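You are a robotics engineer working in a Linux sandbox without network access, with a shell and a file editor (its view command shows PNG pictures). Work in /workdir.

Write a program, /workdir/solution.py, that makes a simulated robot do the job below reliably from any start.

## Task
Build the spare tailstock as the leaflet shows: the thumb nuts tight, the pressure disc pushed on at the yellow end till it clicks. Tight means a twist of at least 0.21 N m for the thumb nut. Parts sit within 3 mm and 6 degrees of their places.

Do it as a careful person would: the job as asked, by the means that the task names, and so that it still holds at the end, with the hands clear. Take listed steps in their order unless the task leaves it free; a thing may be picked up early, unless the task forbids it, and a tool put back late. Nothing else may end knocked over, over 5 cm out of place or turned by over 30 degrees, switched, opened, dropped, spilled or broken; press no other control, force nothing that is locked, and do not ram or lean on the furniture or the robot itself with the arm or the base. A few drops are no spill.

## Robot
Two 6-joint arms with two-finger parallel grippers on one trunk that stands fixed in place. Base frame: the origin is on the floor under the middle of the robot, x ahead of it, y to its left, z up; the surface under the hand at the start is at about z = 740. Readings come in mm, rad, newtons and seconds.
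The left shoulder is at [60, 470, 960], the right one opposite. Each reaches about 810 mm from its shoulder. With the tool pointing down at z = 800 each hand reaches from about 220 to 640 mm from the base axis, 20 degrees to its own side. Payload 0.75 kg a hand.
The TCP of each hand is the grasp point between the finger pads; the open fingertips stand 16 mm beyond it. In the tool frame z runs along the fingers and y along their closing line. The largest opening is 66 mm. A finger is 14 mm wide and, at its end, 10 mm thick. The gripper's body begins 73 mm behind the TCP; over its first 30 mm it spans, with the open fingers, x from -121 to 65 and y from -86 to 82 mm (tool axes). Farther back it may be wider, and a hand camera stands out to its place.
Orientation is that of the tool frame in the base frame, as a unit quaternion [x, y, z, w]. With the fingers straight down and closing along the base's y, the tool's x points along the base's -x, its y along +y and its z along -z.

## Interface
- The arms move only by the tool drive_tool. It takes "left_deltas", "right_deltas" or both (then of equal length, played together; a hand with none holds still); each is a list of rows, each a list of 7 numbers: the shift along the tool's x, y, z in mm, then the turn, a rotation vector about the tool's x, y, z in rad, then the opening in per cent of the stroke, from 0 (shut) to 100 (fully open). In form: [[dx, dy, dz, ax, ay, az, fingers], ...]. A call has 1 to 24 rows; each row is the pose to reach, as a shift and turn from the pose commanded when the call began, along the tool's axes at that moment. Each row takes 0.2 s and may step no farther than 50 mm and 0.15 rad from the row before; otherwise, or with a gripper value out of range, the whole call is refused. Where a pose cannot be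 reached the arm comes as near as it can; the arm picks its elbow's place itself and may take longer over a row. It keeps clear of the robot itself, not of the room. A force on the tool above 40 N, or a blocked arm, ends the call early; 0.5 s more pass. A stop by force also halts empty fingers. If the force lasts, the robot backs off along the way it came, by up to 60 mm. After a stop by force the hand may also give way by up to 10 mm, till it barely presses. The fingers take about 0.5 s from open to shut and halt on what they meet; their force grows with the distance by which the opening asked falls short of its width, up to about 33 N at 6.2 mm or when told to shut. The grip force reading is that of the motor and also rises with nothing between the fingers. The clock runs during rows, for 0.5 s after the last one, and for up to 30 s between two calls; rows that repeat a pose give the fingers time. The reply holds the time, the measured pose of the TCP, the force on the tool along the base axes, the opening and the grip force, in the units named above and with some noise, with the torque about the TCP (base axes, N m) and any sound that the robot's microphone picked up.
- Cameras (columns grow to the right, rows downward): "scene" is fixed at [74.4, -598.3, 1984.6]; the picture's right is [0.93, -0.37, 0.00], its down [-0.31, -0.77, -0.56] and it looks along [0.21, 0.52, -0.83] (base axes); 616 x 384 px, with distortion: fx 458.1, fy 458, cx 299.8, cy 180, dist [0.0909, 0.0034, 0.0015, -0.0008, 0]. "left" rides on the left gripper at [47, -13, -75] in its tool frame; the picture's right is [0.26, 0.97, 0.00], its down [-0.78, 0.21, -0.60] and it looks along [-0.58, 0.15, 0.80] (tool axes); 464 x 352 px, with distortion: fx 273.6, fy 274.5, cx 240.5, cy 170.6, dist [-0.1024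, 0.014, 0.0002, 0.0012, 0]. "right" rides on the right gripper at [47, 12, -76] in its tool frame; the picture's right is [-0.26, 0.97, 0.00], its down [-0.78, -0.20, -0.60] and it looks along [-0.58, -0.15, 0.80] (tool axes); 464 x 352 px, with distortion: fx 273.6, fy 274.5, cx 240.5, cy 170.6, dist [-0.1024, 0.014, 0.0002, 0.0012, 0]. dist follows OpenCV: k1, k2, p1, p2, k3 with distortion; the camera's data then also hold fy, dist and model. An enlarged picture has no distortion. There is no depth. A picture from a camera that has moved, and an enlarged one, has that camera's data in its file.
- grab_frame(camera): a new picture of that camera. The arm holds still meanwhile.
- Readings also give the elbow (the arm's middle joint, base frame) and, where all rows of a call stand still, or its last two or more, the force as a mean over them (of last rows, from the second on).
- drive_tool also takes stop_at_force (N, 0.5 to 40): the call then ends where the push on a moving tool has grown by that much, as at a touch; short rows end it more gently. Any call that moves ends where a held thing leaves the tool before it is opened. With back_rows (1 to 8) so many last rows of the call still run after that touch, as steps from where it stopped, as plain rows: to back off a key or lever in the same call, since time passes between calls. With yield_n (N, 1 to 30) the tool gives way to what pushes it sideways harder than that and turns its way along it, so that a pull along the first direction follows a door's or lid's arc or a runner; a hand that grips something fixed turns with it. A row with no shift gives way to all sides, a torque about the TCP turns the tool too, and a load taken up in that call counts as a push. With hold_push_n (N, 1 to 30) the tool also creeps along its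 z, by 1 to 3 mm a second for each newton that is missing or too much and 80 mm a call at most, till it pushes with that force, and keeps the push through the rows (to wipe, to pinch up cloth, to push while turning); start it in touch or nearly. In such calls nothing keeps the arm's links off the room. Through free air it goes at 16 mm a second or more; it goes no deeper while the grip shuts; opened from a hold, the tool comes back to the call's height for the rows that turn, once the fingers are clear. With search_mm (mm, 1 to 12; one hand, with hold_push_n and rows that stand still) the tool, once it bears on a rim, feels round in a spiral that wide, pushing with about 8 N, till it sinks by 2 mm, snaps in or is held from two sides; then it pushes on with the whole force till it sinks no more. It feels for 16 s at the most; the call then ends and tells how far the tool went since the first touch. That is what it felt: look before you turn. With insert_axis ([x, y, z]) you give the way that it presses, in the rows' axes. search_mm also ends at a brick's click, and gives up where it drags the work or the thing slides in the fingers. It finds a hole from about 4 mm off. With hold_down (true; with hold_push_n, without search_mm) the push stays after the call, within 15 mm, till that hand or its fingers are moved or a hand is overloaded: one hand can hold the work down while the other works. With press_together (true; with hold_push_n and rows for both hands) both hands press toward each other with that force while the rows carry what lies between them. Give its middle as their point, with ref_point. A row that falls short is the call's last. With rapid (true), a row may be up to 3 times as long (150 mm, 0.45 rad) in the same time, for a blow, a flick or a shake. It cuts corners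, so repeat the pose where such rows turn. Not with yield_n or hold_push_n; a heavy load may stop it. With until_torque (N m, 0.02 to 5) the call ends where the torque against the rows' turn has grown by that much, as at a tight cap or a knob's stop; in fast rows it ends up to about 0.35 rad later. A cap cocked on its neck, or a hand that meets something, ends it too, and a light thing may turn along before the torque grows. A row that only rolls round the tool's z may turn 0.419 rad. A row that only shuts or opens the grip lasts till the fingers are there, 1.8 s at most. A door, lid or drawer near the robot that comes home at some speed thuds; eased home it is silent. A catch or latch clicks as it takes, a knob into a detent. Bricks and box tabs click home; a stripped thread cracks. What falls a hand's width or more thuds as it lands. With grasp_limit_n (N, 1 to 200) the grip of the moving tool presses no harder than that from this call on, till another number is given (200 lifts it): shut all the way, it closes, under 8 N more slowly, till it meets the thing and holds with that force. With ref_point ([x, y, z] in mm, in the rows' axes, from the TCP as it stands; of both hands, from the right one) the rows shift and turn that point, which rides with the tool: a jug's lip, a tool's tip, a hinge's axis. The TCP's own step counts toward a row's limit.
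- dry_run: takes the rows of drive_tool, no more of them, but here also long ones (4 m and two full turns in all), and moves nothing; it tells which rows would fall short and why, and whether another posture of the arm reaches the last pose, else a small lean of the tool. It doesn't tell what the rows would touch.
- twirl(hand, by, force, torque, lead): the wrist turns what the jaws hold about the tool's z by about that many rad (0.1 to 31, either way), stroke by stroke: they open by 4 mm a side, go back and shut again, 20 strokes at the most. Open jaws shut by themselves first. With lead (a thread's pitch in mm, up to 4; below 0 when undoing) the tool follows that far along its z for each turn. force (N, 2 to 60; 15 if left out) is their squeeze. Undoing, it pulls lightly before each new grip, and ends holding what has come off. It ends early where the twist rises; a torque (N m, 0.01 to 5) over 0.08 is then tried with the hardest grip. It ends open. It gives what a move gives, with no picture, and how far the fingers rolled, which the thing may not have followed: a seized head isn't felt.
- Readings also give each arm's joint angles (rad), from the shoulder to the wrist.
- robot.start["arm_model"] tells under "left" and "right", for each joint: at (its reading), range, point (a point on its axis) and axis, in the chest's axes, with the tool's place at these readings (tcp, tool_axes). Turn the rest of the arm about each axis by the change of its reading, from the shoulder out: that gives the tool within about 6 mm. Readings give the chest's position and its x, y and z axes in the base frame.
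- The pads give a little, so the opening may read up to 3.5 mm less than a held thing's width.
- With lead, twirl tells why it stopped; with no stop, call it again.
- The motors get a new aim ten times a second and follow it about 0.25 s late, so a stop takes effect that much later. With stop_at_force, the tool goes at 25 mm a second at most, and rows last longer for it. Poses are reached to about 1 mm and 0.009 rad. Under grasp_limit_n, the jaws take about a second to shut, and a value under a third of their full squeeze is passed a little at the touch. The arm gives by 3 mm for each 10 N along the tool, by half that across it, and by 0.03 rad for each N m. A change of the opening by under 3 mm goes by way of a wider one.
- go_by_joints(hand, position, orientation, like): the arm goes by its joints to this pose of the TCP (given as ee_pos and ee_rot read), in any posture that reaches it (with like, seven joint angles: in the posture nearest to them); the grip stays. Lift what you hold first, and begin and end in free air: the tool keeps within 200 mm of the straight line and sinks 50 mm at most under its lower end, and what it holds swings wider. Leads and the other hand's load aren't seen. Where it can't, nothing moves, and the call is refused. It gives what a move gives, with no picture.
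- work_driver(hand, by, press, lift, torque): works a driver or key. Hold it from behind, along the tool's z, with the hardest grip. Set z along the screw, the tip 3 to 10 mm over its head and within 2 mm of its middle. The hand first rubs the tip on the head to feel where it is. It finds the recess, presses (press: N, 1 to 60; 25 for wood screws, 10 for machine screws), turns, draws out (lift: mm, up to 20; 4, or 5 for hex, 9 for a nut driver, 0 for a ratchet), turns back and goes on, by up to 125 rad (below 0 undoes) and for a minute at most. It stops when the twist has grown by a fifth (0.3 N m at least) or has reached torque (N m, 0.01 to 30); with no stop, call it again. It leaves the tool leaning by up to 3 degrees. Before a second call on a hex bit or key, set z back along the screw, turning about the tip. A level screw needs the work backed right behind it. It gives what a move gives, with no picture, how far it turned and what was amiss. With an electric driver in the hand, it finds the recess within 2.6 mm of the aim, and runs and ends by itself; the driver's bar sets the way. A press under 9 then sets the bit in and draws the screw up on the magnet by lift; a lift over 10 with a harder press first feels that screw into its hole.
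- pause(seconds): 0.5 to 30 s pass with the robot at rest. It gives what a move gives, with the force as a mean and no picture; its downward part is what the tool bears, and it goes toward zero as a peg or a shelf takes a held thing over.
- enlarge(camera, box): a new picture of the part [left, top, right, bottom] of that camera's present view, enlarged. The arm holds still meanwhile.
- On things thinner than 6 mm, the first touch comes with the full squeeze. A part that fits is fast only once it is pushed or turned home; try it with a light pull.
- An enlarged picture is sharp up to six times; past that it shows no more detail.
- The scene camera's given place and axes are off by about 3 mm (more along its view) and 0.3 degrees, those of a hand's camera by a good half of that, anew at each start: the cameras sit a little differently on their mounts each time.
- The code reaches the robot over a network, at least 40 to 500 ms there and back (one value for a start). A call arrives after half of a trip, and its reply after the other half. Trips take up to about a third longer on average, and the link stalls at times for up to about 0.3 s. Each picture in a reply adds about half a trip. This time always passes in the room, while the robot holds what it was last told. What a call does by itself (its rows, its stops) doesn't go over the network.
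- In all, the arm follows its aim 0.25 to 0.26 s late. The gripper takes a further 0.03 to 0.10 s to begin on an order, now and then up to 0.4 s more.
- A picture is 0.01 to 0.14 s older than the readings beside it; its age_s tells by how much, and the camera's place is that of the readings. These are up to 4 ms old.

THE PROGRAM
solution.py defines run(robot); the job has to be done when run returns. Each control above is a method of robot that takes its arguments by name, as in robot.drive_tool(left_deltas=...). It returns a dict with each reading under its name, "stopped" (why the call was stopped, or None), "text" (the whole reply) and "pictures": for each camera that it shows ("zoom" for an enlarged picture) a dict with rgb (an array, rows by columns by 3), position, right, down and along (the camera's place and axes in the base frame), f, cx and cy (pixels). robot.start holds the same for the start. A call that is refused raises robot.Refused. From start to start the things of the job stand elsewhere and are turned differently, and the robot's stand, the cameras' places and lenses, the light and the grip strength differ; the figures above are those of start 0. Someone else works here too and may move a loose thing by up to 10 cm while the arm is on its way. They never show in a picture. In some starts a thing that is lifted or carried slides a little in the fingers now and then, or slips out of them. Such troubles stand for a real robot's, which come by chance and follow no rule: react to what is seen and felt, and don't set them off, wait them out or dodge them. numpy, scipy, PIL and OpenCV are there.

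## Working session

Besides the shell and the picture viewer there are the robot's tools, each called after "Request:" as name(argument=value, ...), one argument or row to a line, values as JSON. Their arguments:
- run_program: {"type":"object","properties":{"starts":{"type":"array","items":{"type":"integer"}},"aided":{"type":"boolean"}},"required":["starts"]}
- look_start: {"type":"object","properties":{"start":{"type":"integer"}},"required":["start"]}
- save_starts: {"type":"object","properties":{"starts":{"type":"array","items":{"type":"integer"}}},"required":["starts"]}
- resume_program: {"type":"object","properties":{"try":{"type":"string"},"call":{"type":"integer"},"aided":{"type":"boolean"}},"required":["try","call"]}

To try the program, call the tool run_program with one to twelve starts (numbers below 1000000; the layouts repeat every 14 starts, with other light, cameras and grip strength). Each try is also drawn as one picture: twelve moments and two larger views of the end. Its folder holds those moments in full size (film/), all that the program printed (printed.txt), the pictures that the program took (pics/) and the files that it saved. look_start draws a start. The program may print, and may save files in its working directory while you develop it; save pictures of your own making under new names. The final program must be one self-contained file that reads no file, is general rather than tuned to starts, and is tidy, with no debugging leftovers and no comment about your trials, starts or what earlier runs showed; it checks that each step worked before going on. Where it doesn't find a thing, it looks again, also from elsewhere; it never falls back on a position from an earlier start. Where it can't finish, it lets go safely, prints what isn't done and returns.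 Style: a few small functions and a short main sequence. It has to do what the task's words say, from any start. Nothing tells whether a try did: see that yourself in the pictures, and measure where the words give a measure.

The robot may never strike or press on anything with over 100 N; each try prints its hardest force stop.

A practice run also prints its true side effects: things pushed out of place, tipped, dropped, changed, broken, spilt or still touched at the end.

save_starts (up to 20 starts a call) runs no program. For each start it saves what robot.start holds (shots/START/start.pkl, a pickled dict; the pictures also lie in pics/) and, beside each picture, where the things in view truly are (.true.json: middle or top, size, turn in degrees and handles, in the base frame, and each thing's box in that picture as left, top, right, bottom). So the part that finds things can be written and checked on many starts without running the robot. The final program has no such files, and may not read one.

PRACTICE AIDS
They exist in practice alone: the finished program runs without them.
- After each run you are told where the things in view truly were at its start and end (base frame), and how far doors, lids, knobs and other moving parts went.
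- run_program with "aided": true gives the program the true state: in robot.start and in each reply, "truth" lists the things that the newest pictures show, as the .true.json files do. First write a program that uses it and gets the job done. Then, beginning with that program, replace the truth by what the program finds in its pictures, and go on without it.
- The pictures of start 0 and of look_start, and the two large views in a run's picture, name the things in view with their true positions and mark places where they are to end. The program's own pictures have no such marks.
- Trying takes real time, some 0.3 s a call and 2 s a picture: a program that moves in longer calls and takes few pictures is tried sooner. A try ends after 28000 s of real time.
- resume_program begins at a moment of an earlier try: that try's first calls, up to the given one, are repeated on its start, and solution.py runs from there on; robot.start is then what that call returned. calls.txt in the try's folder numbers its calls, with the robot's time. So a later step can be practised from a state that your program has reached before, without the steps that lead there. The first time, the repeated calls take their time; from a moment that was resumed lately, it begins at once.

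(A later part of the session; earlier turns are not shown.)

```bash
cd /workdir; cat src/d_arm.py src/e_bench.py
```

```text
# ------------------------------------------------------------------ the arms

UPPER, FORE, WRIST, KINK = np.hypot(300, 59.55), 300.0, 199.7, np.arctan2(59.55, 300)
LINKS = [(np.eye(4), Z), (np.eye(4), Y), (pose((59.55, 0, 300), -HALF / 2 * Y), Y),
         (pose(200 * X), X), (pose(100 * X), Y), (pose(104.7 * X), X)]
FLANGE = pose(95 * X, HALF / 2 * Y)
LIMITS = np.array([[-2.9, -1.7, 0.1, -2.9, 0.25, -2.9], [2.9, 1.17, 2.6, 2.9, 2.1, 2.9]])
FULL_REACH, CLEAR_HEIGHT = 601, TABLE + 125
EASY_BURDEN, FULL_BURDEN = 1130, 1205
DOWN = turned(Y, HALF)


class Trouble(Exception):
    """Something that keeps a step from being done."""


class Slipped(Exception):
    """The held part has left the fingers."""


def link_frames(shoulder, q):
    """The frames of the six links and of the tool."""
    frames = [pose(shoulder)]
    for (link, axis), angle in zip(LINKS, q):
        frames.append(frames[-1] @ link @ turned(axis, angle))
    return np.array([*frames[1:], frames[-1] @ FLANGE])


def solve(shoulder, T):
    """Joint angles for one or many tool poses, or as near as the arm reaches, and the reach that each asks for."""
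    wrist = T[..., :3, 3] - WRIST * T[..., :3, 2] - shoulder
    reach, waist = norm(wrist), np.arctan2(wrist[..., 1], wrist[..., 0])
    bend = np.arccos((reach.clip(50, FULL_REACH) ** 2 - UPPER ** 2 - FORE ** 2) / (2 * UPPER * FORE))
    lean = np.arccos(wrist[..., 2] / reach) - np.arctan2(FORE * np.sin(bend), UPPER + FORE * np.cos(bend))
    outward = np.stack([np.cos(waist), np.sin(waist), 0 * waist], -1)
    along = np.sin(lean + bend)[..., None] * outward + np.cos(lean + bend)[..., None] * Z
    across = np.cross(Z, outward)
    M = np.stack([along, across, np.cross(along, across)], -2) @ T[..., :3, :3]
    return np.stack([waist, lean - KINK, bend + KINK, np.arctan2(M[..., 1, 2], -M[..., 2, 2]),
                     np.arccos(M[..., 0, 2].clip(-1, 1)), np.arctan2(M[..., 0, 1], -M[..., 0, 0])], -1), reach


def levers(q):
    """How far the elbow, the wrist and the tool stand out from the shoulder."""
    _, lean, bend, roll, pitch, _ = np.moveaxis(q, -1, 0)
    hand_out = np.cos(pitch) * np.sin(lean + bend) + np.sin(pitch) * np.cos(roll) * np.cos(lean + bend)
    return np.cumsum([UPPER * np.sin(lean + KINK), FORE * np.sin(lean + bend), WRIST * hand_out], 0)


def burden(q, mass):
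    """The moment (kg mm) that the shoulder bears with this mass in the hand."""
    elbow, wrist, tool = levers(q)
    return 0.86 * elbow + 0.84 * wrist + (0.37 + mass) * tool


def pieces_of(six, shift, turn):
    return int(max(norm(six[:3]) / shift, norm(six[3:]) / turn)) + 1


def straight(start, end, step=35):
    """Poses along a straight way, without the first."""
    way = twist(inv(start) @ end)
    count = pieces_of(way, step, 0.1)
    return [start @ untwist(way * (k + 1) / count) for k in range(count)]


class Arm:
    """One arm: where its tool truly is, and moves that allow for the errors and the friction of its joints."""

    def __init__(self, bench, side):
        self.bench, self.robot, self.belief, self.side = bench, bench.robot, bench.belief, side
        self.sign = 1 if side == 'left' else -1
        self.shoulder, self.senses = np.array([60, 470 * self.sign, 960]), [-self.sign, 1, 1, -self.sign, 1, -self.sign]
        self.offsets, self.slack = self.belief.free.pop(), self.belief.free.pop()
        self.belief.renew(self.offsets, np.full(6, 0.035))
        self.q, self.opening, self.held, self.parked, self.clicked = np.zeros(6), 100, None, False, False
        self.learnt, self.doubt = np.zeros(15), np.diag(np.repeat([3, 0.004, 0.002], [3, 6, 6]) ** 2)
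        self.read(self.robot.start)
        self.lose_command()
        picture = self.robot.start['pictures'][side]
        self.camera = Camera(bench, side).put(inv(self.pose) @ frame_of(picture), loose(2, 0.005), self)

    def read(self, reply):
        q = np.delete(reply[f'{self.side}_joint angles'], 2) * self.senses
        self.belief.renew(self.slack, np.full(6, 0.002), 0.97 * np.exp(-norm(q - self.q) / 0.4))
        self.q, self.width, self.reply = q, reply[f'{self.side}_gripper_width'], reply

    @property
    def error(self):
        return self.belief.mean[self.offsets] + self.belief.mean[self.slack]

    @property
    def frames(self):
        return cached_frames(tuple(self.shoulder), tuple(self.q + self.error))

    @property
    def pose(self):
        return self.frames[-1]

    @property
    def centre(self):
        return self.pose[:3, 3]

    @property
    def kind(self):
        return hand(round(self.width * 2) / 2)

    @property
    def mass(self):
        return MASS[self.held.kind] if self.held else 0

    def solids(self):
        return [(self.kind, self.pose), (UPPER_ARM, self.frames[1]), (FOREARM, self.frames[2])]

    def motion(self, about):
        axes = np.array([frame[:3, :3] @ axis for frame, (_, axis) in zip(self.frames, LINKS)])
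        out = np.zeros((6, len(self.belief.mean)))
        out[:, self.offsets] = out[:, self.slack] = np.c_[np.cross(axes, about - self.frames[:6, :3, 3]), axes].T
        return out

    def loosen(self, spread):
        self.belief.cov[self.slack, self.slack] += np.diag(np.square(spread))

    def joints(self, T):
        """The readings at which the tool is truly at this pose."""
        return solve(self.shoulder, np.array(T))[0] - self.error

    def aim(self, q, way=0):
        """The command that brings the joints to these readings when they move that way (1, -1, or 0 at rest)."""
        elbow, _, tool = levers(q)
        sag = np.array([0, 0.031 * burden(q, 1.8 * self.mass) - 1, 5 + 0.033 * self.mass * (tool - elbow), 0, 2, 0]) / 1000
        friction = np.array([2.5, 7.5 + 0.015 * burden(q, self.mass), 9, 3, 5, 3]) / 1000
        shift, lift, drag = np.split(self.learnt, [3, 9])
        return shifted(link_frames(self.shoulder, q - sag + lift + way * (friction + drag))[-1], shift)

    def learn(self, miss, way, distance):
        """Put the miss of the joints down to a shift of the aim, to their sag and to their friction."""
        J = self.motion(self.centre)[:, self.offsets]
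        miss, causes = J @ miss, np.c_[np.eye(6, 3), J, J * way]
        noise = np.diag(loose(0.7, 0.004) ** 2) + (J * np.where(way, 0.001, 0.01) ** 2) @ J.T
        jump = max(miss[:3] @ miss[:3] - 9, 0.05)
        self.doubt += np.diag(np.repeat([jump, 0.002 ** 2 * min(distance, 1), 0.0002 ** 2], [3, 6, 6]))
        gain = self.doubt @ causes.T @ np.linalg.inv(causes @ self.doubt @ causes.T + noise)
        self.learnt, self.doubt = self.learnt - gain @ miss, self.doubt - gain @ causes @ self.doubt

    def lose_command(self):
        self.command, self.adrift = self.aim(self.q), True

    def regain_command(self):
        """Rise a little, in free air, and so make the commanded pose a known one again."""
        q = self.joints(shifted(self.pose, 25 * Z)).clip(*LIMITS)
        T, like = self.aim(q), np.insert(q * self.senses, 2, 0).tolist()
        try:
            self.read(self.robot.go_by_joints(hand=self.side, position=T[:3, 3].tolist(), like=like,
                                              orientation=Rotation.from_matrix(T[:3, :3]).as_quat().tolist()))
            self.command, self.adrift = T, False
        except self.robot.Refused:
            pass

    def send(self, commands, **options):
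        """Go through commanded poses, in rows as short as they need to be."""
        rows = []
        for T in commands:
            last = rows[-1] if rows else self.command
            way = twist(inv(last) @ T)
            count = pieces_of(way, 48, 0.14)
            rows += [last @ untwist(way * (k + 1) / count) for k in range(count)]
        return self.play(rows, **options)

    def play(self, rows, **options):
        """Play rows, given as commanded poses; tells whether they ran to their end."""
        for first in range(0, len(rows), 24):
            deltas = [[*twist(inv(self.command) @ T).tolist(), self.opening] for T in rows[first:first + 24]]
            self.read(self.robot.drive_tool(**{f'{self.side}_deltas': deltas}, **options))
            self.command, self.parked = rows[first:first + 24][-1], False
            self.clicked |= 'snap' in self.reply['text'] or 'click' in self.reply['text']
            self.adrift |= 'out of reach' in self.reply['text'] or self.q[4] < 0
            if self.reply['stopped']:
                self.command, self.adrift = link_frames(self.shoulder, self.q)[-1], True
            elif 'out of reach' in self.reply['text'] and norm((self.command - self.aim(self.q))[:3, 3]) > 15:
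                self.lose_command()
            if self.held and (self.width < 8 or 'left the tool' in self.reply['text']):
                raise Slipped
            if self.reply['stopped']:
                return False
        return True

    def paced(self, path):
        """The path within the joints' ranges, in shorter steps where the shoulder lifts near its strength."""
        out = [self.q]
        for q in np.clip(path, *LIMITS):
            stride = 0.008 + 0.0004 * max(FULL_BURDEN - burden(q, self.mass), 0)
            out += list(np.linspace(out[-1], q, int(max(out[-1][1] - q[1], 0) / stride) + 2)[1:])
        return out[1:]

    def follow(self, path, learn=True, **options):
        """Go through these joint readings, leading each joint by its friction, and come to rest without strain."""
        path = self.paced(path)
        steps = np.diff([self.q, *path], axis=0)
        ways = np.sign(steps) * (abs(steps) > 0.001 / len(path))
        commands = [self.aim(q, way) for q, way in zip(path, ways)]
        done = self.send([*commands, commands[-1], self.aim(path[-1])], **options)
        miss, distance = self.q - path[-1], abs(steps).sum(0).max()
        if done and learn and abs(miss).max() < 0.1:
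            self.learn(miss, ways[-1], distance)
        return done

    def line(self, *poses, step=20, **options):
        legs = [straight(a, b, step) for a, b in zip([self.pose, *poses], poses)]
        return self.follow(self.joints(sum(legs, [])), **options)

    def settle(self, T, way, within):
        """Come to a pose in free air along a way; if it is missed sideways, draw back and come again."""
        for attempt in range(4):
            if not self.line(*[shifted(T, -8 * way)] * bool(attempt), T, step=5):
                return False
            if norm(np.cross(self.centre - T[:3, 3], way)) < within * (1 + attempt / 4):
                break
        return True

    def raised(self, T):
        """This pose, lifted till the hand and its load clear all that stands on the bench."""
        lowest = self.kind.bottom(T)
        if self.held:
            lowest = min(lowest, self.held.kind.bottom(T @ inv(self.pose) @ self.held.pose))
        return shifted(T, Z * max(0, CLEAR_HEIGHT - lowest))

    def travel(self, T):
        """Go up, over and down to a pose; where the hand has to turn, it does so away from the leaflet."""
        for other in self.bench.arms:
            if other is not self and not other.parked and not self.bench.parking:
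                other.park()
        if self.adrift and (self.raised(self.pose)[2, 3] < self.centre[2] + 5 or self.line(self.raised(self.pose))):
            self.regain_command()
        ends = [self.raised(self.pose), self.raised(T)]
        turning = norm(twist(inv(self.pose) @ T)[3:]) > 0.4 or norm(self.centre - T[:3, 3]) > 200
        inner = [shifted(end, X * min(0, 500 - end[0, 3]) * turning) for end in ends]
        first, last = self.joints(inner)
        count = int(max(abs(last - first) / [0.075, 0.09, 0.12, 0.12, 0.12, 0.11])) + 1
        over = [self.raised(link_frames(self.shoulder, q + self.error)[-1]) for q in np.linspace(first, last, count + 1)]
        legs = [(self.pose, ends[0]), (ends[0], inner[0]), (inner[1], ends[1]), (ends[1], T)]
        up, back, out, down = [straight(a, b) if norm((a - b)[:3, 3]) > 1 else [] for a, b in legs]
        return self.follow(self.joints(up + back + over[1:] + out + down))

    def park(self):
        """Go aside to where the arm hides least of the bench from the fixed camera."""
        def hiding(T):
            points = link_frames(self.shoulder, solve(self.shoulder, T)[0])[[1, 2, 4, 6], :3, 3]
            points = np.linspace(points[:-1], points[1:], 5).reshape(-1, 3)
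            eye = self.bench.camera.pose[:3, 3]
            spots = eye + (points - eye) * (eye[2] - TABLE) / np.maximum(eye[2] - points[:, 2:], 50)
            return np.maximum(0, 110 - (abs(spots[:, :2] - [450, 40]) - [230, 560]).max(1)).sum()

        poses = [pose(self.shoulder, Z * self.sign * waist) @ pose((out, 0, -40)) @ DOWN
                 for waist, out in product((0.8, 1.1, 1.4, 1.7), (300, 380, 460))]
        self.bench.parking = True
        self.travel(min(poses, key=hiding))
        self.bench.parking, self.parked = False, True

    def sweep(self, T, way, radius):
        """Bear lightly toward a pose that something blocks, and circle about it, so that the load finds its way."""
        across = unit(np.cross(way, X))
        angles = np.linspace(0, 1.25 * FULL, 21)[:, None]
        circle = np.minimum(1, 0.35 + angles / 2) * (np.cos(angles) * across + np.sin(angles) * np.cross(way, across))
        self.follow(self.joints([shifted(T, radius * shift) for shift in circle]), learn=False)

    def roll(self, angle, step, **options):
        """Turn the hand about its own axis; tells whether it ran to its end."""
        count = int(abs(angle) / step) + 1
        return self.play([self.command @ turned(Z, angle * (k + 1) / count) for k in range(count)], **options)

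    def grip(self, width):
        self.opening = float(np.clip(100 * width / STROKE, 0, 100))
        self.send([self.command] * 3)


cached_frames = lru_cache(8)(link_frames)


# ------------------------------------------------------------------ the bench and its cameras

class Camera(Body):
    def __init__(self, bench, name):
        super().__init__(bench.belief)
        self.robot, self.name, self.first = bench.robot, name, bench.robot.start['pictures'][name]
        self.size, self.colour = np.array(self.first['rgb'].shape[1::-1]), None

    def pixels(self, points):
        """Where points lie in the camera's own, distorted picture."""
        points = apply(inv(self.pose), points)
        plane = (points[:, :2] / points[:, 2:].clip(1)).clip(-1.2, 1.2)
        plane *= 1 + self.first['dist'][0] * norm(plane)[:, None] ** 2
        return project(lens_of(self.first), np.c_[plane, np.ones(len(plane))])

    def picture(self, points=None):
        """An enlarged picture that holds these points, as far as they are in view; else the whole view."""
        low, high = np.zeros(2), self.size
        if points is not None:
            pixels = self.pixels(points).clip(0, self.size)
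            half = self.size * np.clip((np.ptp(pixels, axis=0) / self.size).max(), 1 / 6, 1) / 2
            middle = ((pixels.min(0) + pixels.max(0)) / 2).clip(half, self.size - half)
            low, high = middle - half, middle + half
        corners = np.r_[low, high].round().astype(int).tolist()
        picture = self.robot.enlarge(camera=self.name, box=corners)['pictures']['zoom']
        if self.colour is None:
            self.colour = bench_colour(picture)
        frame = self.pose
        return dict(picture, position=frame[:3, 3], right=frame[:3, 0], down=frame[:3, 1], along=frame[:3, 2])


class Bench:
    """The robot, the things on the bench and all that is known of them."""

    def __init__(self, robot):
        self.robot, self.belief, self.parking = robot, Belief(), False
        self.things = [Body(self.belief, kind) for kind in KINDS for _ in range(kind.count)]
        self.plate = self.things[0]
        self.camera = Camera(self, 'scene')
        self.camera.put(frame_of(self.camera.first), np.zeros(6))
        self.arms = [Arm(self, side) for side in ('left', 'right')]

    def known(self, *kinds):
        return [thing for thing in self.things if thing.local is not None and thing.kind in (kinds or KINDS)]

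    def lying(self, *kinds):
        """The known parts that are neither held nor built in."""
        return [thing for thing in self.known(*kinds) if not thing.parent and thing.kind not in FIXTURES]

    def solids(self, but=None):
        placed = [(thing.kind, thing.pose) for thing in self.known() if thing is not but]
        return placed + [solid for arm in self.arms if arm is not but for solid in arm.solids()]

    def cloud(self, but=None):
        return np.vstack([apply(thing.pose, thing.kind.cloud) for thing in self.known() if thing is not but])

    def fit(self, view, body, **options):
        return fit(view, body, self.solids(but=body), **options)

    def measure(self, view, body, spread, mover=None):
        """Fit a body after a move, its own or another's, of about this size or several times as much.

        Tells whether the body was found.
        """
        belief = self.belief
        tries = [(0.5, belief.mean, belief.cov)]
        for scale in (1, 5, 10):
            belief.mean, belief.cov = tries[0][1].copy(), tries[0][2].copy()
            (mover or body).loosen(scale * spread)
            tries.append((self.fit(view, body, enough=0).share - scale / 250, belief.mean, belief.cov))
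            if tries[-1][0] > 0.7:
                break
        merit, belief.mean, belief.cov = max(tries, key=lambda entry: entry[0])
        return merit > 0.5
```

```bash
cd /workdir; cat src/f_find.py src/g_plan.py
```

```text
# ------------------------------------------------------------------ finding things

def from_above(pictures, camera, low, high):
    """The pictures of one camera, joined into a view straight down with one pixel to a millimetre of bench."""
    frame = frame_of(pictures[0])
    x, y, z = frame[:3, 3]
    joined = dict(position=[x, y, z], right=-Y, down=-X, along=-Z, f=z - TABLE, cx=high[1] - y, cy=high[0] - x)
    aim, size = inv(frame) @ frame_of(joined), (int(high[1] - low[1]), int(high[0] - low[0]))
    total, weight = np.zeros((size[1], size[0], 3), np.float32) + 0.001 * camera.colour, 0.001
    for picture in pictures:
        warp = lens_of(joined) @ aim[:3, :3].T @ np.linalg.inv(lens_of(picture))
        inner = np.pad(np.ones(np.subtract(picture['rgb'].shape[:2], 4), np.uint8), 2)
        share = cv2.warpPerspective(cv2.distanceTransform(inner, cv2.DIST_L1, 3), warp, size)[..., None] ** 2
        rgb = np.float32(picture['rgb'] / exposure(picture['rgb'], camera.colour))
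        total, weight = total + share * cv2.warpPerspective(rgb, warp, size, flags=cv2.INTER_CUBIC), weight + share
    return View(dict(joined, rgb=total / weight), camera, aim)


def silhouette(canvas, solid, pixels):
    """Paint a solid, given the pixels of its vertices, on the canvas."""
    for piece in np.split(pixels, solid.splits):
        if abs(piece).max() < 8000:
            cv2.fillConvexPoly(canvas, cv2.convexHull(np.int32(piece * 8)), 1, shift=3)
    return canvas


def best_match(view, kind, placed, small, shrink):
    """How well the kind's silhouette suits a shrunken map of evidence, and the pose nearby where it suits best."""
    pixels = (view.pixels(apply(placed, kind.vertices)).clip(-300, 1500) + 0.5) / shrink - 0.5
    corner, reach = np.int32(pixels.min(0)) - 2, int((0.4 * kind.radius + 6) / shrink)
    size = np.int32(pixels.max(0)) + 4 - corner
    mask = silhouette(np.zeros(size[::-1], np.float32), kind, pixels - corner)
    around = cv2.warpAffine(small, np.c_[np.eye(2), reach - corner], (size + 2 * reach).tolist())
    _, score, _, at = cv2.minMaxLoc(cv2.matchTemplate(around, mask, cv2.TM_CCOEFF))
    return score / mask.var() / mask.size, shifted(placed, shrink * np.array([reach - at[1], reach - at[0], 0]))


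def settled(fixtures, kind, placed):
    """The same pose, at the height of the bench or of the fixture that it is over."""
    middle, lift = apply(placed, kind.centre), 0
    for fixture, back in fixtures:
        if kind not in FIXTURES and (abs(apply(back, middle)[:2]) < fixture.vertices.max(0)[:2]).all():
            lift = PLATE_TOP if fixture is PLATE else 18 if kind is SPINDLE else 9
    return shifted(placed, Z * (TABLE + lift - kind.bottom(placed)))


def guesses(view, kind, evidence, fixtures, wanted):
    """For the likeliest blobs of evidence, the poses at which the kind's silhouette suits them, with their scores."""
    smooth = cv2.blur(cv2.blur(evidence, (kind.girth,) * 2), (int(kind.radius),) * 2)
    smooth -= cv2.blur(evidence, (int(4 * kind.radius),) * 2)
    shrink = 1 + kind.girth // 14 + (kind.radius > 50)
    small = cv2.resize(evidence, None, None, 1 / shrink, 1 / shrink, cv2.INTER_AREA)
    for (fixture, back), turn in product(fixtures, (0, HALF)):
        if fixture is STAND and kind in ON_STAND:
            yield 0.45, inv(back) @ turned(Z, turn) @ pose(ON_STAND[kind], ON_SIDE)
    for _ in range(2 * wanted + 2):
        _, strength, _, seed = cv2.minMaxLoc(smooth)
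        if strength < 0.06:
            return
        cv2.circle(smooth, seed, int(1.2 * kind.radius), 0, -1)
        found = []
        for lie, span, _ in kind.lies:
            spot = on_level(view.frame, view.lens, [seed], apply(lie, kind.centre)[2])[0] * [1, 1, 0]
            headings = np.arange(0, max(span - 1e-3, 1e-3), HALF / (6 + 2 * int(kind.radius / 12)))
            tries = [best_match(view, kind, settled(fixtures, kind, pose(spot, Z * heading) @ lie), small, shrink)
                     for heading in headings]
            found += [(score, settled(fixtures, kind, placed)) for i, (score, placed) in enumerate(tries)
                      if score >= max(tries[i - 1][0], tries[(i + 1) % len(tries)][0])]
        best = max(score for score, _ in found)
        yield from [(score, placed) for score, placed in found if score > max(0.2, best * (0.5 if kind is NUT else 0.75))]


def evidence_for(bench, view, kind):
    """How much each pixel looks like the kind, leaving out the floor and the things already known."""
    steel = np.max([view.grey, ramp(view.light, 0.15, 0.3), 0.5 * ramp(view.light, -0.1, -0.4)], 0)
    evidence = np.max([steel if paint == STEEL else view.tints[..., paint] for paint in kind.colours], 0)
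    if STEEL in kind.colours and view.camera is bench.camera:
        floor = (np.median(view.light, 1) < -0.2) & (np.arange(len(evidence)) > len(evidence) - 120)
        evidence[np.maximum.accumulate(floor)] = 0
    known = np.zeros_like(evidence)
    for solid, placed in bench.solids():
        if solid not in FIXTURES or set(solid.colours) & set(kind.colours):
            silhouette(known, solid, view.pixels(apply(placed, solid.vertices)))
    return evidence * (1 - cv2.dilate(known, np.ones((5, 5))))


def find(bench, top, kind, view=None, hints=()):
    """Look for the missing things of a kind in a view from above; a finer view of the same moment may judge."""
    missing = [thing for thing in bench.things if thing.kind is kind and thing.local is None]
    view, others, ranked, found = view or top, bench.solids(), [], []
    fixtures = [(thing.kind, inv(thing.pose)) for thing in bench.known(*FIXTURES)]
    ideas = [*hints, *guesses(top, kind, evidence_for(bench, top, kind), fixtures, len(missing))] if missing else []
    for score, placed in ideas:
        trial = fit(view, missing[0].put(placed, flat(5, 0.15, 0.5)), others, enough=2)
        missing[0].local = None
        ranked.append((trial.share + score / 2, trial.pose))
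    for merit, placed in sorted(ranked, key=lambda entry: -entry[0]):
        apart = [norm((thing.centre - apply(placed, kind.centre))[:2]) for thing in bench.known(kind)]
        if missing and merit > (0.68 if kind in FIXTURES else 0.8) and min(apart, default=99) > 25:
            resting = settled(fixtures, kind, placed)
            found.append(missing.pop(0).put(resting if placed[2, 3] < resting[2, 3] + 6 else placed, flat(7, 0.03, 0.3)))
            if view is not top:
                found[-1].loosen(flat(20, 0.2, 0))
                bench.fit(view, found[-1], enough=0, search=False)
    return found


def survey(bench):
    """With the arms aside, find all that lies on the bench with the fixed camera."""
    for arm in bench.arms:
        arm.park()
    tiles = [box((x - 145, x + 145), (y - 170, y + 170), [TABLE]) for x in (325, 585) for y in (-420, -110, 200, 510)]
    top = from_above([bench.camera.picture(tile) for tile in tiles], bench.camera, (180, -590), (730, 680))
    for thing in bench.lying():
        thing.local = None
    for kind in KINDS:
        find(bench, top, kind)


# ------------------------------------------------------------------ choosing grips

NEVER, RELAY, FRONT = 1e3, 2.0, 268


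@lru_cache
def grips(kind):
    """The ways to hold a kind: the tool's poses in its frame, with widths and costs."""
    found = []
    for (point, depth, closing, width, cost), pitch in product(kind.holds, np.arange(0, FULL, HALF / 36)):
        T = pose(point) @ turned(Z, HALF / 2 * closing[0]) @ turned(Y, pitch) @ pose(-depth * Z)
        if hand(width + 3, True).clearance(apply(inv(T), kind.cloud)).min() > 0.5:
            found.append(SimpleNamespace(pose=T, pad=depth * Z, width=width, cost=cost))
    return found


def askew(arm, tools, grip):
    """Tool poses, rolled a little about the pads where they are out of reach, and by how much.

    A part that is gripped so turns with the pads as they close.
    """
    outward = np.sum(unit(tools[:, :3, 3] - arm.shoulder) * tools[:, :3, 1], 1)
    excess = np.maximum(solve(arm.shoulder, tools)[1] - FULL_REACH + 12, 0)
    rolls = np.clip(-excess * outward / (WRIST * outward ** 2 + 5), -0.22, 0.22)
    return tools @ np.array([pose(grip.pad, roll * X) @ pose(-grip.pad) for roll in rolls]), abs(rolls)


def strain(arm, tools, width=STROKE, mass=0):
    """How awkward each of these tool poses is for the arm, going by its joints, the bench and the leaflet."""
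    costs, fair = np.full(tools.shape[:-2], NEVER), tools[..., 2, 2] < -0.35
    tools = tools[fair]
    q, reach = solve(arm.shoulder, tools)
    beyond = np.c_[LIMITS[0] - q + arm.error, q - arm.error - LIMITS[1], abs(q[:, 3]) - 1.9].max(1)
    x, height = (tools[:, row, :3] @ hand(width, True).corners.T + tools[:, row, 3:] for row in (0, 2))
    height -= TABLE
    behind = (x - 0.35 * height).max(1) - np.maximum(590, tools[:, 0, 3] + 20)
    cost = 3 * (1 + tools[:, 2, 2]) + (np.maximum(reach - 550, 0) / 45) ** 2 + np.maximum(behind, 0) / 20
    cost += 2 * np.maximum(beyond + 0.2, 0) + 0.1 * np.maximum(20 - height[:, hand(width, True).corners[:, 2] < -30].min(1), 0)
    cost += (np.maximum(burden(q, mass) - EASY_BURDEN + 30, 0) / 45) ** 2
    costs[fair] = np.where((reach > FULL_REACH - 2) | (beyond > 0) | (height.min(1) < 1.5), NEVER, cost)
    return costs


def gap(cloud, tool, width):
    """The least distance from the hand at this pose to other things."""
    near = apply(inv(tool), cloud[norm(cloud - tool[:3, 3]) < 210])
    return hand(width, True).clearance(np.vstack([near, 99 * Z])).min()


def relay_poses(cloud, kind):
    """Poses in which a part can be set down for a while, at roomy places that suit both arms."""
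    free = np.ones((800, 1400), np.uint8)
    free[tuple((cloud[:, :2] + [0, 700]).clip(0, [799, 1399]).astype(int).T)] = 0
    room = cv2.distanceTransform(cv2.erode(free, np.ones((9, 9))), cv2.DIST_L2, 3)
    room[:FRONT] = 0
    spots = box(np.arange(280, 561, 10), np.arange(-330, 331, 10), [0])
    for lie, span, steady in kind.lies:
        for heading in np.arange(0, span + 0.01, HALF / 6) if steady else []:
            footprint = apply(turned(Z, heading) @ lie, kind.cloud[::len(kind.cloud) // 80]) + 700 * Y
            least = room[tuple(np.int32(spots[:, None] + footprint)[..., :2].T)].min(0)
            merit = np.minimum(least, 36) - (abs(spots[:, 1]) + spots[:, 0]) / 8 - NEVER * (least < 8)
            for _ in range(4 if span else 7):
                if merit.max() > -NEVER / 2:
                    yield pose(spots[merit.argmax()], Z * heading) @ lie
                    merit[norm(spots - spots[merit.argmax()]) < 80] = -NEVER


def cheapest_route(costs, crowding):
    """The cheapest legs from station 0 to station 1; costs go by station, holder and symmetry."""
    checked = np.zeros(costs.shape, bool)
    while True:
        best = costs.min(2)
        total, ahead = dijkstra((best[:, None] + best).min(2) + RELAY, indices=1, return_predecessors=True)
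        legs, here = [], 0
        while here != 1:
            legs.append((here, ahead[here], (best[here] + best[ahead[here]]).argmin()))
            here = ahead[here]
        ends = [(station, holder) for *stations, holder in legs for station in stations]
        if total[0] > NEVER or all(checked[end][costs[end].argmin()] for end in ends):
            return total[0], legs
        for end in ends:
            while not checked[(entry := (*end, costs[end].argmin()))] and costs[entry] < NEVER:
                costs[entry] += crowding(*entry)
                checked[entry] = True


def plan(bench, thing, seat, relays=False):
    """The first leg of the easiest way to bring a part to its seat, directly or by setting it down in between."""
    kind, cloud = thing.kind, bench.cloud(but=thing)
    stations = np.array([thing.pose, bench.plate.pose @ seat.pose, *(relay_poses(cloud, kind) if relays else [])])
    poses, holders = stations[:, None] @ kind.symmetries, list(product(bench.arms, grips(kind)))
    entry = pose(seat.way * (seat.entries[0] + 5)) @ poses[1]

    def effort(arm, grip, tools):
        return strain(arm, tools, grip.width + 10, MASS[kind]) + grip.cost / 2

    costs = np.stack([effort(arm, grip, poses @ grip.pose) for arm, grip in holders], 1)
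    picks = [askew(arm, poses[0] @ grip.pose, grip) for arm, grip in holders]
    for h, ((arm, grip), (tools, rolls)) in enumerate(zip(holders, picks)):
        costs[0, h] = effort(arm, grip, tools) + 13 * rolls
        costs[0, h] += 0.6 if arm.parked else 0.15 * norm((tools - arm.pose)[:, :3, :3], (1, 2))
        costs[1, h] = np.maximum(costs[1, h], effort(arm, grip, entry @ grip.pose))
        costs[1, h] += (np.maximum(solve(arm.shoulder, entry @ grip.pose)[1] - 570, 0) / 15) ** 2
        if kind is NUT:
            costs[1, h] += 120 * (1 + (entry @ grip.pose)[:, 2, 2]) + 0.1 * abs(arm.joints(entry @ grip.pose)[:, 5] + 2)

    def crowding(station, holder, symmetry):
        grip = holders[holder][1]
        tool = poses[station, symmetry] @ grip.pose if station else picks[holder][0][symmetry]
        room = gap(cloud, tool, min(grip.width + (6 if station else 10), STROKE))
        return NEVER if room < -2 else (max(8 - room, 0) / 6) ** 3

    total, legs = cheapest_route(costs, crowding)
    if total > 2 * RELAY + 1.7 and not relays:
        return plan(bench, thing, seat, True)
    _, stop, holder = legs[0]
    start, end = costs[0, holder].argmin(), costs[stop, holder].argmin()
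    return SimpleNamespace(cost=total, thing=thing, arm=holders[holder][0], grip=holders[holder][1], legs=len(legs),
                           pick=inv(thing.pose) @ picks[holder][0][start], start=kind.symmetries[start],
                           end=kind.symmetries[end] @ inv(kind.symmetries[start]),
                           origin=thing.pose, relay=stations[stop] if stop != 1 else None)


def heave(bench, arm):
    """A path of the joints that spares the shoulder: the elbow lifts the load and the wrist swings it inward."""
    cloud, kind, local = bench.cloud(but=arm.held), arm.held.kind, inv(arm.pose) @ arm.held.pose
    waist, lean, bend, roll, _, spin = arm.q
    ends = RANDOM.uniform([waist - 0.3, lean, KINK + 0.18, -0.8, 1, roll + spin - 0.9],
                          [waist + 0.3, lean, max(bend - 0.2, KINK + 0.2), 0.8, 2.1, roll + spin + 0.9], (3000, 6))
    costs = np.maximum(burden(ends, arm.mass), EASY_BURDEN) / 15 + norm(ends - arm.q)
    shares = np.linspace(0, 1, 21)[1:, None] ** [2, 1, 0.8, 2, 2, 2]

    def roomy(q):
        tool = link_frames(arm.shoulder, q + arm.error)[-1]
        near = apply(inv(tool @ local), cloud[norm(cloud - tool[:3, 3]) < kind.radius + 50])
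        return (min(kind.bottom(tool @ local) - TABLE, kind.clearance(np.vstack([near, 999 * Z])).min()) > 10
                and gap(cloud, tool, round(arm.width)) > 6)

    paths = [arm.q + (end - arm.q) * shares for end in ends.clip(*LIMITS)[costs.argsort()[:900]]]
    return next((path for path in paths if all(map(roomy, path[:3:-2]))), paths[0][:6])
```

```bash
cd /workdir; cat src/h_job.py dev_tail.py
```

```text
# ------------------------------------------------------------------ looking with the hands

def look(arm, thing=None):
    """A new view from the arm's camera, narrowed to a thing if one is given."""
    points = apply(thing.pose, thing.kind.corners + 8 * unit(thing.kind.corners - thing.kind.centre)) if thing else None
    arm.view = View(arm.camera.picture(points), arm.camera)
    return arm.view


def viewpoint(arm, target, heading=0.0):
    """The easiest tool pose with this heading from which the hand's camera has a good view of the target."""
    x, y, _ = target - arm.shoulder
    tools = np.array([arm.raised(pose(target, Z * np.arctan2(y, x)) @ turned(Y, -lean) @ turned(Z, heading) @ DOWN
                                 @ pose((60, -15 * arm.sign, -170))) for lean in np.arange(0, 1, 0.1)])
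    return tools[strain(arm, tools).argmin()]


def calibrate(bench, arm):
    """Learn the errors of the arm's joints and camera from a few looks at its fingers and at the plate."""
    good = 0
    for heading in (0, 0.9, -0.9, 0.4, -0.4, 0):
        arm.travel(viewpoint(arm, bench.plate.centre, heading))
        view = look(arm)
        bench.fit(view, arm)
        good += bench.fit(view, bench.plate).share > 0.45
        if good == 3:
            return
    raise Trouble(f"the {arm.side} hand's camera does not find the plate")


def inspect(bench, arm, thing):
    """Find a part anew from close by: it may have been moved, or lie otherwise than it seemed from afar."""
    picture, middle, hint = arm.camera.picture(), thing.centre[:2], (0.6, thing.pose)
    view, thing.local = View(picture, arm.camera), None
    found = find(bench, from_above([picture], arm.camera, middle - 160, middle + 160), thing.kind, view, [hint])
    for other in bench.known():
        if other not in found and not other.parent and norm(other.centre[:2] - middle) < 70 + other.kind.radius:
            bench.fit(view, other)
    return found


def backed(tool, distance):
    """A tool pose, drawn back between upward and along the fingers, so that they pass a part between them."""
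    return tool @ pose(distance * unit(unit(tool[2, :3] * [1, 0, 1]) - Z))


# ------------------------------------------------------------------ picking up

def approach(bench, seat):
    """Bring a hand over the handiest part for a seat, and make sure how that part lies."""
    seen, last = [], np.eye(4)
    for _ in range(8):
        if not bench.lying(seat.kind):
            survey(bench)
            continue
        move = min((plan(bench, thing, seat) for thing in bench.lying(seat.kind)), key=lambda move: move.cost)
        arm, hover = move.arm, backed(move.thing.pose @ move.pick, 58)
        hover = shifted(hover, min(0.4 * seat.kind.radius, 25) * hover[:3, 0] * [1, 1, 0])
        off = twist(inv(last) @ hover)
        if move.thing in seen and move.cost < NEVER and not arm.parked and norm(off[:3]) < 25 and norm(off[3:]) < 0.4:
            return move
        if move.cost > NEVER:
            arm = min(bench.arms, key=lambda arm: norm(move.thing.centre - arm.shoulder))
            hover = viewpoint(arm, move.thing.centre)
        arm.opening = min(100 * (move.grip.width + 22) / STROKE, 100)
        arm.travel(hover)
        seen, last = inspect(bench, arm, move.thing), hover
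        if not seen:
            survey(bench)
    raise Trouble('found no part for it that can be picked up')


def take(bench, move):
    """Grip the part and lift it; tells whether it is in the hand."""
    arm, thing, grip = move.arm, move.thing, move.grip
    arm.opening = min(100 * (grip.width + 11) / STROKE, 100)
    arm.line(backed(thing.pose @ move.pick, 24))
    if not bench.measure(look(arm, thing), thing, flat(0.8, 0.015)):
        return False
    move.origin, tool = thing.pose, thing.pose @ move.pick
    arm.settle(backed(tool, 14), unit((tool - backed(tool, 14))[:3, 3]), 1.8)
    arm.line(tool, step=6, learn=False)
    arm.grip(0)
    if not -4.5 < arm.width - grip.width < 2.5:
        release(arm, grip.width)
        return False
    off = twist(pose(-grip.pad) @ inv(arm.pose) @ thing.pose @ move.start @ grip.pose @ pose(grip.pad))
    local = pose(grip.pad) @ untwist(off * [1, 0, 1, 0, 1, 0]) @ pose(-grip.pad) @ inv(grip.pose) @ inv(move.start)
    arm.held = thing.put(local, [0.5, 0.25, 0.5, 0.008, 0.01, 0.008], arm)
    if burden(arm.q, arm.mass) > EASY_BURDEN + 30:
        arm.follow(heave(bench, arm), learn=False)
    else:
        arm.line(shifted(arm.pose, 30 * Z), step=8)
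    return True


def release(arm, width):
    """Open the fingers and draw back."""
    arm.held = None
    arm.grip(width + 8)
    arm.line(backed(arm.pose, 45), step=12)


def still_held(bench, arm):
    """Measure in the last view how the part sits in the hand, since it may slide."""
    return bench.measure(arm.view, arm.held, np.array([1, 0.03, 1, 0.001, 0.03, 0.001]))


# ------------------------------------------------------------------ putting in place

TWIST = 0.3


def seat_pose(bench, seat):
    """Where a part belongs, given how the parts that it has to suit sit on the plate."""
    errors = [seat_error(bench, below, below.thing) for below in seat.on]
    x, y, _, _, _, yaw = np.mean(errors, 0) * [0.6, 0.9, 0, 0, 0, 0.9] if errors else np.zeros(6)
    place = seat.pose[:3, 3]
    return bench.plate.pose @ pose(place + [x, y, 0], Z * yaw * (len(errors) == 1)) @ pose(-place) @ seat.pose


def seat_error(bench, seat, thing):
    """How far a part is shifted and turned from its seat, in the plate's axes."""
    T = inv(bench.plate.pose) @ thing.pose @ thing.kind.symmetries
    nearest = T[np.sum(T[:, :3, :3] * seat.pose[:3, :3], (1, 2)).argmax()]
    return np.r_[(nearest - seat.pose)[:3, 3], twist(nearest @ inv(seat.pose))[3:]]


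def in_seat(bench, seat, thing, within):
    error = seat_error(bench, seat, thing)
    return error[:3] @ seat.way < within and norm(np.cross(error[:3], seat.way)) < 2.8


def sight(bench, arm, seat):
    """Look from the hand and measure the plate, the parts that a seat depends on and the hand's load."""
    found = bench.measure(look(arm), bench.plate, np.full(6, 0.0007), arm)
    for below in seat.on:
        bench.fit(arm.view, below.thing)
    return (not arm.held or still_held(bench, arm)) and found


def mount(bench, move, seat):
    """Carry the held part to its seat and slide it on; tells whether it got there."""
    arm, thing, way = move.arm, move.thing, bench.plate.pose[:3, :3] @ seat.way

    def tool(out):
        return shifted(seat_pose(bench, seat) @ move.end, way * out) @ inv(thing.pose) @ arm.pose

    def passes(entry):
        for radius in (0, 3.5, 5):
            if radius:
                arm.sweep(tool(entry - 6), way, radius)
            arm.line(tool(entry - 6), step=4 if entry > 3 else 7, learn=False)
            if (thing.pose - seat_pose(bench, seat))[:3, 3] @ way < max(entry - 2.5, seat.home):
                return True
        return False

    arm.clicked = False
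    for attempt in range(3):
        if attempt == 0 or arm.adrift:
            arm.travel(arm.raised(tool(0) @ pose(-170 * Z)))
            sight(bench, arm, seat)
            arm.line(tool(seat.entries[0] + 35))
        arm.line(tool(seat.entries[0] + 14 + 6 * attempt), step=6)
        if sight(bench, arm, seat) or attempt == 2:
            arm.settle(tool(seat.entries[0] + 4), -way, 1.0)
            if all(map(passes, (*seat.entries, seat.home))):
                sight(bench, arm, seat)
                if in_seat(bench, seat, thing, seat.home):
                    return True
            arm.line(tool(seat.entries[0] + 8), step=6, learn=False)
    return False


def set_down(bench, move, place):
    """Stand the held part on the bench, for another grip or the other hand."""
    arm, thing = move.arm, move.thing

    def tool(out):
        return shifted(place, Z * out) @ inv(thing.pose) @ arm.pose

    arm.travel(tool(20))
    look(arm, thing)
    still_held(bench, arm)
    arm.line(tool(8), step=6)
    arm.line(tool(-2), step=3, learn=False)
    thing.put(shifted(place, (thing.pose - place)[:3, 3] * [1, 1, 0]), flat(2, 0.03))
    release(arm, move.grip.width)


def tighten(bench, move, seat):
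    """Turn a nut down its stud, stroke by stroke and slowly at the end; tells whether it took the twist."""
    arm, nut = move.arm, move.thing
    back = arm.pose @ turned(Z, -2.4 - arm.q[5])
    for _ in range(16):
        height = seat_error(bench, seat, nut)[2]
        if height < 2 or not arm.roll(2.6 - arm.q[5], 0.4, until_torque=TWIST):
            if not arm.roll(min(2.9 - arm.q[5], 5), 0.08, until_torque=TWIST) and height < 3:
                return True
        arm.grip(move.grip.width + 8)
        if arm.adrift:
            arm.regain_command()
        arm.roll(-2.4 - arm.q[5], 0.4)
        sight(bench, arm, seat)
        if not (bench.measure(arm.view, nut, np.array([0.1, 0.1, 1.5, 0.001, 0.001, 0])) and in_seat(bench, seat, nut, 10)):
            return False
        tool = shifted(back, apply(nut.pose, 23.5 * Z) - apply(back, 8 * Z))
        arm.line(shifted(tool, 7 * Z))
        arm.settle(tool, -Z, 1.5)
        arm.grip(0)
    return False


def press(bench, move, seat):
    """Push the disc along the spindle till it clicks; tells whether it did."""
    arm, way = move.arm, bench.plate.pose[:3, :3] @ seat.way
    home = shifted(arm.pose, way * ((seat_pose(bench, seat) - move.thing.pose)[:3, 3] @ way))
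    for depth in (2, 5, 8, 11, 14):
        if arm.clicked or not arm.line(shifted(home, -depth * way), step=2, learn=False):
            break
    return arm.clicked


def fasten(bench, move, seat):
    """Make the mounted part fast as its kind needs, let go, and tell whether it sits as it should."""
    arm, thing = move.arm, move.thing
    fast = seat is not END or press(bench, move, seat)
    arm.held = None
    thing.put(inv(bench.plate.pose) @ thing.pose, loose(0.5, 0.01), bench.plate)
    fast = fast and (seat not in NUTS or tighten(bench, move, seat))
    release(arm, move.grip.width)
    sight(bench, arm, seat)
    return bench.measure(arm.view, thing, loose(0.5, 0.01)) and fast and in_seat(bench, seat, thing, 2.5)


def fill(bench, seat):
    """Bring a part to a seat."""
    for _ in range(10):
        move = approach(bench, seat)
        try:
            if not take(bench, move):
                continue
            if move.relay is not None:
                set_down(bench, move, move.relay @ move.end)
            elif not mount(bench, move, seat):
                set_down(bench, move, move.origin)
            elif fasten(bench, move, seat):
                seat.thing = move.thing
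                return
            else:
                move.thing.put(move.thing.pose, loose(2, 0.03))
        except Slipped:
            move.arm.held = move.thing.local = move.thing.parent = None
            survey(bench)
    raise Trouble('it does not go into its place')


def prepare(bench):
    survey(bench)
    if bench.plate.local is None:
        raise Trouble('the plate was not found')
    for arm in bench.arms[::-1]:
        calibrate(bench, arm)


def run(robot):
    bench = Bench(robot)
    try:
        prepare(bench)
        for seat in SEATS:
            if not seat.thing:
                fill(bench, seat)
    except Trouble as trouble:
        print('Not done:', trouble)
    for arm in bench.arms:
        if not arm.parked:
            arm.park()


# ================================================================== DEVELOPMENT ONLY
import pickle as _pickle, io as _io, zlib as _zlib, base64 as _b64, time as _time, os as _os, traceback as _tb
np.set_printoptions(precision=2, suppress=True, linewidth=200)
DEV = SimpleNamespace(calls=0, clock=0, bench=None, pic=0, truth=None, t0=_time.time(), view=None)
_print = print


def print(*a):
    line = f'[{DEV.calls} {DEV.clock:.0f}s] ' + ' '.join(str(x) for x in a)
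    with open('log.txt', 'a') as f:
        f.write(line + '\n')
    if 'Not done' in line or 'real time' in line:
        _print(line)


class Spy:
    def __init__(self, robot):
        self.robot, self.start, self.Refused = robot, robot.start, robot.Refused

    def __getattr__(self, name):
        def call(**kw):
            try:
                r = getattr(self.robot, name)(**kw)
            except self.Refused as e:
                print('REFUSED', name, str(e)[:300])
                raise
            DEV.calls += 1
            DEV.clock = r.get('clock', DEV.clock)
            if r.get('truth'):
                DEV.truth = r['truth']
            if r.get('stopped'):
                print('STOPPED', name, r['stopped'])
            extra = [l for l in r.get('text', '').split('\n') if l and not l.startswith(('stops so far', 'stopped', 'left_', 'right_', 'clock', 'chest', 'left joints allow', 'right joints allow'))]
            if extra and name != 'enlarge':
                print('TEXT', name, extra)
            if 'left_joint angles' in r:
                DEV.last = {k: v for k, v in r.items() if k not in ('pictures', 'truth')}
            return r
        return call


def _ids():
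    d = {id(k): ('kind', i) for i, k in enumerate(KINDS)}
    return d


def dump_state(bench):
    ids = _ids()

    class P(_pickle.Pickler):
        def persistent_id(self, o):
            if o is bench.robot:
                return ('robot', 0)
            if id(o) in ids:
                return ids[id(o)]
            if isinstance(o, (Bench, Body, Arm, Belief)):
                pass
            if isinstance(o, type) and o.__name__ in ('Bench', 'Body', 'Arm', 'Belief', 'Camera'):
                return ('class', o.__name__)
            if isinstance(o, View):
                return ('none', 0)
            if isinstance(o, np.ndarray) and o.ndim == 3 and o.dtype == np.uint8:
                return ('none', 0)
    f = _io.BytesIO()
    P(f).dump((bench, [s.thing for s in SEATS], DEV.calls))
    return _zlib.compress(f.getvalue(), 1)


def load_state(data, robot):
    class U(_pickle.Unpickler):
        def persistent_load(self, p):
            return {'robot': lambda: robot, 'kind': lambda: KINDS[p[1]], 'class': lambda: globals()[p[1]], 'none': lambda: None}[p[0]]()
    bench, things, DEV.calls = U(_io.BytesIO(_zlib.decompress(data))).load()
    for s, t in zip(SEATS, things):
        s.thing = t
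    return bench


def save(name, data):
    with open(name, 'wb') as f:
        f.write(data)


def overlay(view, solids, scale=1.5):
    im = cv2.resize(np.uint8(view.rgb.clip(0, 255)), None, fx=scale, fy=scale, interpolation=cv2.INTER_CUBIC)
    for i, (s, T) in enumerate(solids):
        if s in (UPPER_ARM, FOREARM):
            continue
        try:
            e = view.edges(s, T, solids[:i] + solids[i + 1:], T[:3, 3], step=4)
        except Exception:
            continue
        for p in e.pixel:
            u, v = ((p + .5) * scale).astype(int)
            im[v:v + 2, u:u + 2] = (255, 0, 0)
    return im


def flush_overlay():
    if DEV.view is not None:
        view, n = DEV.view
        DEV.view = None
        cv2.imwrite(f'o{n:04d}.jpg', overlay(view, DEV.bench.solids())[..., ::-1])


_bench_fit, _picture, _send, _fill, _take, _survey, _inspect = Bench.fit, Camera.picture, Arm.play, fill, take, survey, inspect


def _fit(self, view, body, **options):
    before = body.pose
    seen = inv(view.frame) @ before
    r = _bench_fit(self, view, body, **options)
    now = inv(view.frame) @ body.pose
    name = body.side if isinstance(body, Arm) else body.kind.name
    print(f'    fit {name}{"*" if body is not None and any(a.held is body for a in self.arms) else ""} {r.share:.2f}/{r.seen:.0f} moved',
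          view.frame[:3, :3] @ (now - seen)[:3, 3], round(np.degrees(norm(twist(now @ inv(seen))[3:])), 1))
    DEV.view = (view, DEV.calls)
    return r


def _pic(self, points=None):
    flush_overlay()
    p = _picture(self, points)
    if self.name != 'scene':
        save(f's{DEV.calls:04d}.state', dump_state(DEV.bench))
        save(f'p{DEV.calls:04d}.pkl', _pickle.dumps((self.name, {k: v for k, v in p.items()}, DEV.truth)))
    return p


def _snd(self, commands, **options):
    flush_overlay()
    return _send(self, commands, **options)


_regain = Arm.regain_command


def _reg(self):
    flush_overlay()
    _regain(self)


Arm.regain_command = _reg


def fill(bench, seat):
    save(f'c{DEV.calls:04d}.state', dump_state(bench))
    print('=====', SEATS.index(seat), seat.name, 'real', round(_time.time() - DEV.t0), 'errors', *[np.degrees(a.error).round(1) for a in bench.arms])
    if SEATS.index(seat) >= STOP_AT:
        raise Trouble('dev stop')
    return _fill(bench, seat)


def take(bench, move):
    T = move.thing.pose @ move.pick
    print('take', move.thing.kind.name, move.arm.side, 'at', move.thing.centre.round(), 'tool z', T[:3, 2], 'cost %.1f' % move.cost, 'relay', None if move.relay is None else move.relay[:3, 3].round())
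    r = _take(bench, move)
    print('  taken', r, 'width', move.arm.width, 'of', move.grip.width)
    return r


def survey(bench):
    _survey(bench)
    print('survey', ' '.join('%s%s%s' % (t.kind.name[:3], t.centre[:2].round().astype(int), {1: '', -1: 'F', 0: 'S'}[round(t.pose[2, 2])]) for t in bench.known() if not t.parent),
          'missing', [t.kind.name for t in bench.things if t.local is None])


def inspect(bench, arm, thing):
    was = thing.centre
    found = _inspect(bench, arm, thing)
    print('inspect', thing.kind.name, arm.side, was.round(), '->', [(t.centre.round(1), round(float(t.pose[2, 2]), 1)) for t in found])
    return found


def tell(w, bench, move, seat):
    arm = move.arm
    print('  ' + w, seat_error(bench, seat, move.thing) * [1, 1, 1, 57, 57, 57], 'tool', (inv(bench.plate.pose) @ arm.pose)[:3, 3] - seat.pose[:3, 3], 'q6 %.2f' % arm.q[5], 'w', arm.width, 'F', arm.reply[arm.side + '_wrist_force'], arm.reply[arm.side + '_moment'])


_mount, _fasten, _sweep, _heave = mount, fasten, Arm.sweep, heave


def mount(bench, move, seat):
    r = _mount(bench, move, seat)
    tell(f'mounted {r}', bench, move, seat)
    return r


def fasten(bench, move, seat):
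    r = _fasten(bench, move, seat)
    tell(f'SEATED {r}', bench, move, seat)
    return r


def heave(bench, arm):
    path = _heave(bench, arm)
    print('  heave', round(burden(arm.q, arm.mass)), '->', round(burden(path[-1], arm.mass)), len(path))
    return path


def _swp(self, T, way, radius):
    print('  sweep', radius, 'short', ((self.pose - T)[:3, 3]).round(1))
    _sweep(self, T, way, radius)


Arm.sweep = _swp
_roll = Arm.roll


def _rol(self, angle, step, **options):
    q = self.q[5]
    r = _roll(self, angle, step, **options)
    if angle > 0:
        nut = min(DEV.bench.known(NUT), key=lambda t: norm(t.centre - self.centre))
        p = inv(DEV.bench.plate.pose)
        print('    roll %.2f->%.2f' % (q, self.q[5]), step, r, 'nut z %.1f' % ((p @ nut.pose)[2, 3] - 72), 'tool', apply(p @ self.pose, 8 * Z) - apply(p @ nut.pose, 23.5 * Z), 'w', self.width, self.reply[self.side + '_moment'])
    return r


Arm.roll = _rol
_follow = Arm.follow


def _fol(self, path, learn=True, **options):
    q0, p0, learnt, cmd0 = self.q.copy(), self.pose, self.learnt.copy(), self.command
    r = _follow(self, path, learn, **options)
    goal = link_frames(self.shoulder, path[-1] + self.error)[-1]
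    print('      move', self.side[0], len(path), 'by', (goal - p0)[:3, 3].round(1), 'miss', (self.pose - goal)[:3, 3].round(1), 'dq', np.int32(1e3 * (path[-1] - q0)),
          'mq', (1e3 * (self.q - path[-1])).round().astype(int), 'shift', self.learnt[:3].round(1), 'F', self.reply[f'{self.side}_wrist_force'], 'R', int(solve(self.shoulder, goal)[1]))
    with open('moves.pkl', 'ab') as f:
        _pickle.dump(dict(call=DEV.calls, side=self.side, q0=q0, path=np.array(path), q=self.q.copy(), learnt=learnt, learn=learn, cmd0=cmd0, cmd=self.command, adrift=self.adrift,
                          held=self.held.kind.name if self.held else None, force=self.reply[f'{self.side}_wrist_force']), f)
    return r


Arm.follow = _fol
Bench.fit, Camera.picture, Arm.play = _fit, _pic, _snd
_run, _prepare, _Bench = run, prepare, Bench.__init__


def _init(self, robot):
    DEV.bench = self
    if RESUME:
        old = load_state(_b64.b64decode(RESUME), robot)
        self.__dict__.update(old.__dict__)
        for arm in self.arms:
            arm.bench = self
    else:
        _Bench(self, robot)


def prepare(bench):
    if not RESUME:
        _prepare(bench)


def run(robot):
    Bench.__init__ = _init
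    if RESUME:
        load_state(_b64.b64decode(RESUME), None)
    try:
        EXPERIMENT(Spy(robot)) if EXPERIMENT else _run(Spy(robot))
    except Exception:
        _print(_tb.format_exc())
    flush_overlay()
    try:
        r = robot.grab_frame(camera='scene')
        cv2.imwrite('end_scene.png', r['pictures']['scene']['rgb'][..., ::-1])
        if r.get('truth'):
            save('truth_end.pkl', _pickle.dumps(r['truth']))
        p = DEV.bench.camera.picture(apply(DEV.bench.plate.pose, box((-100, 100), (-130, 110), (0, 100))))
        cv2.imwrite('end.png', p['rgb'][..., ::-1])
    except Exception:
        _print(_tb.format_exc())
    save(f'c{DEV.calls:04d}_end.state', dump_state(DEV.bench))
    print('real time', round(_time.time() - DEV.t0))


EXPERIMENT = None
```

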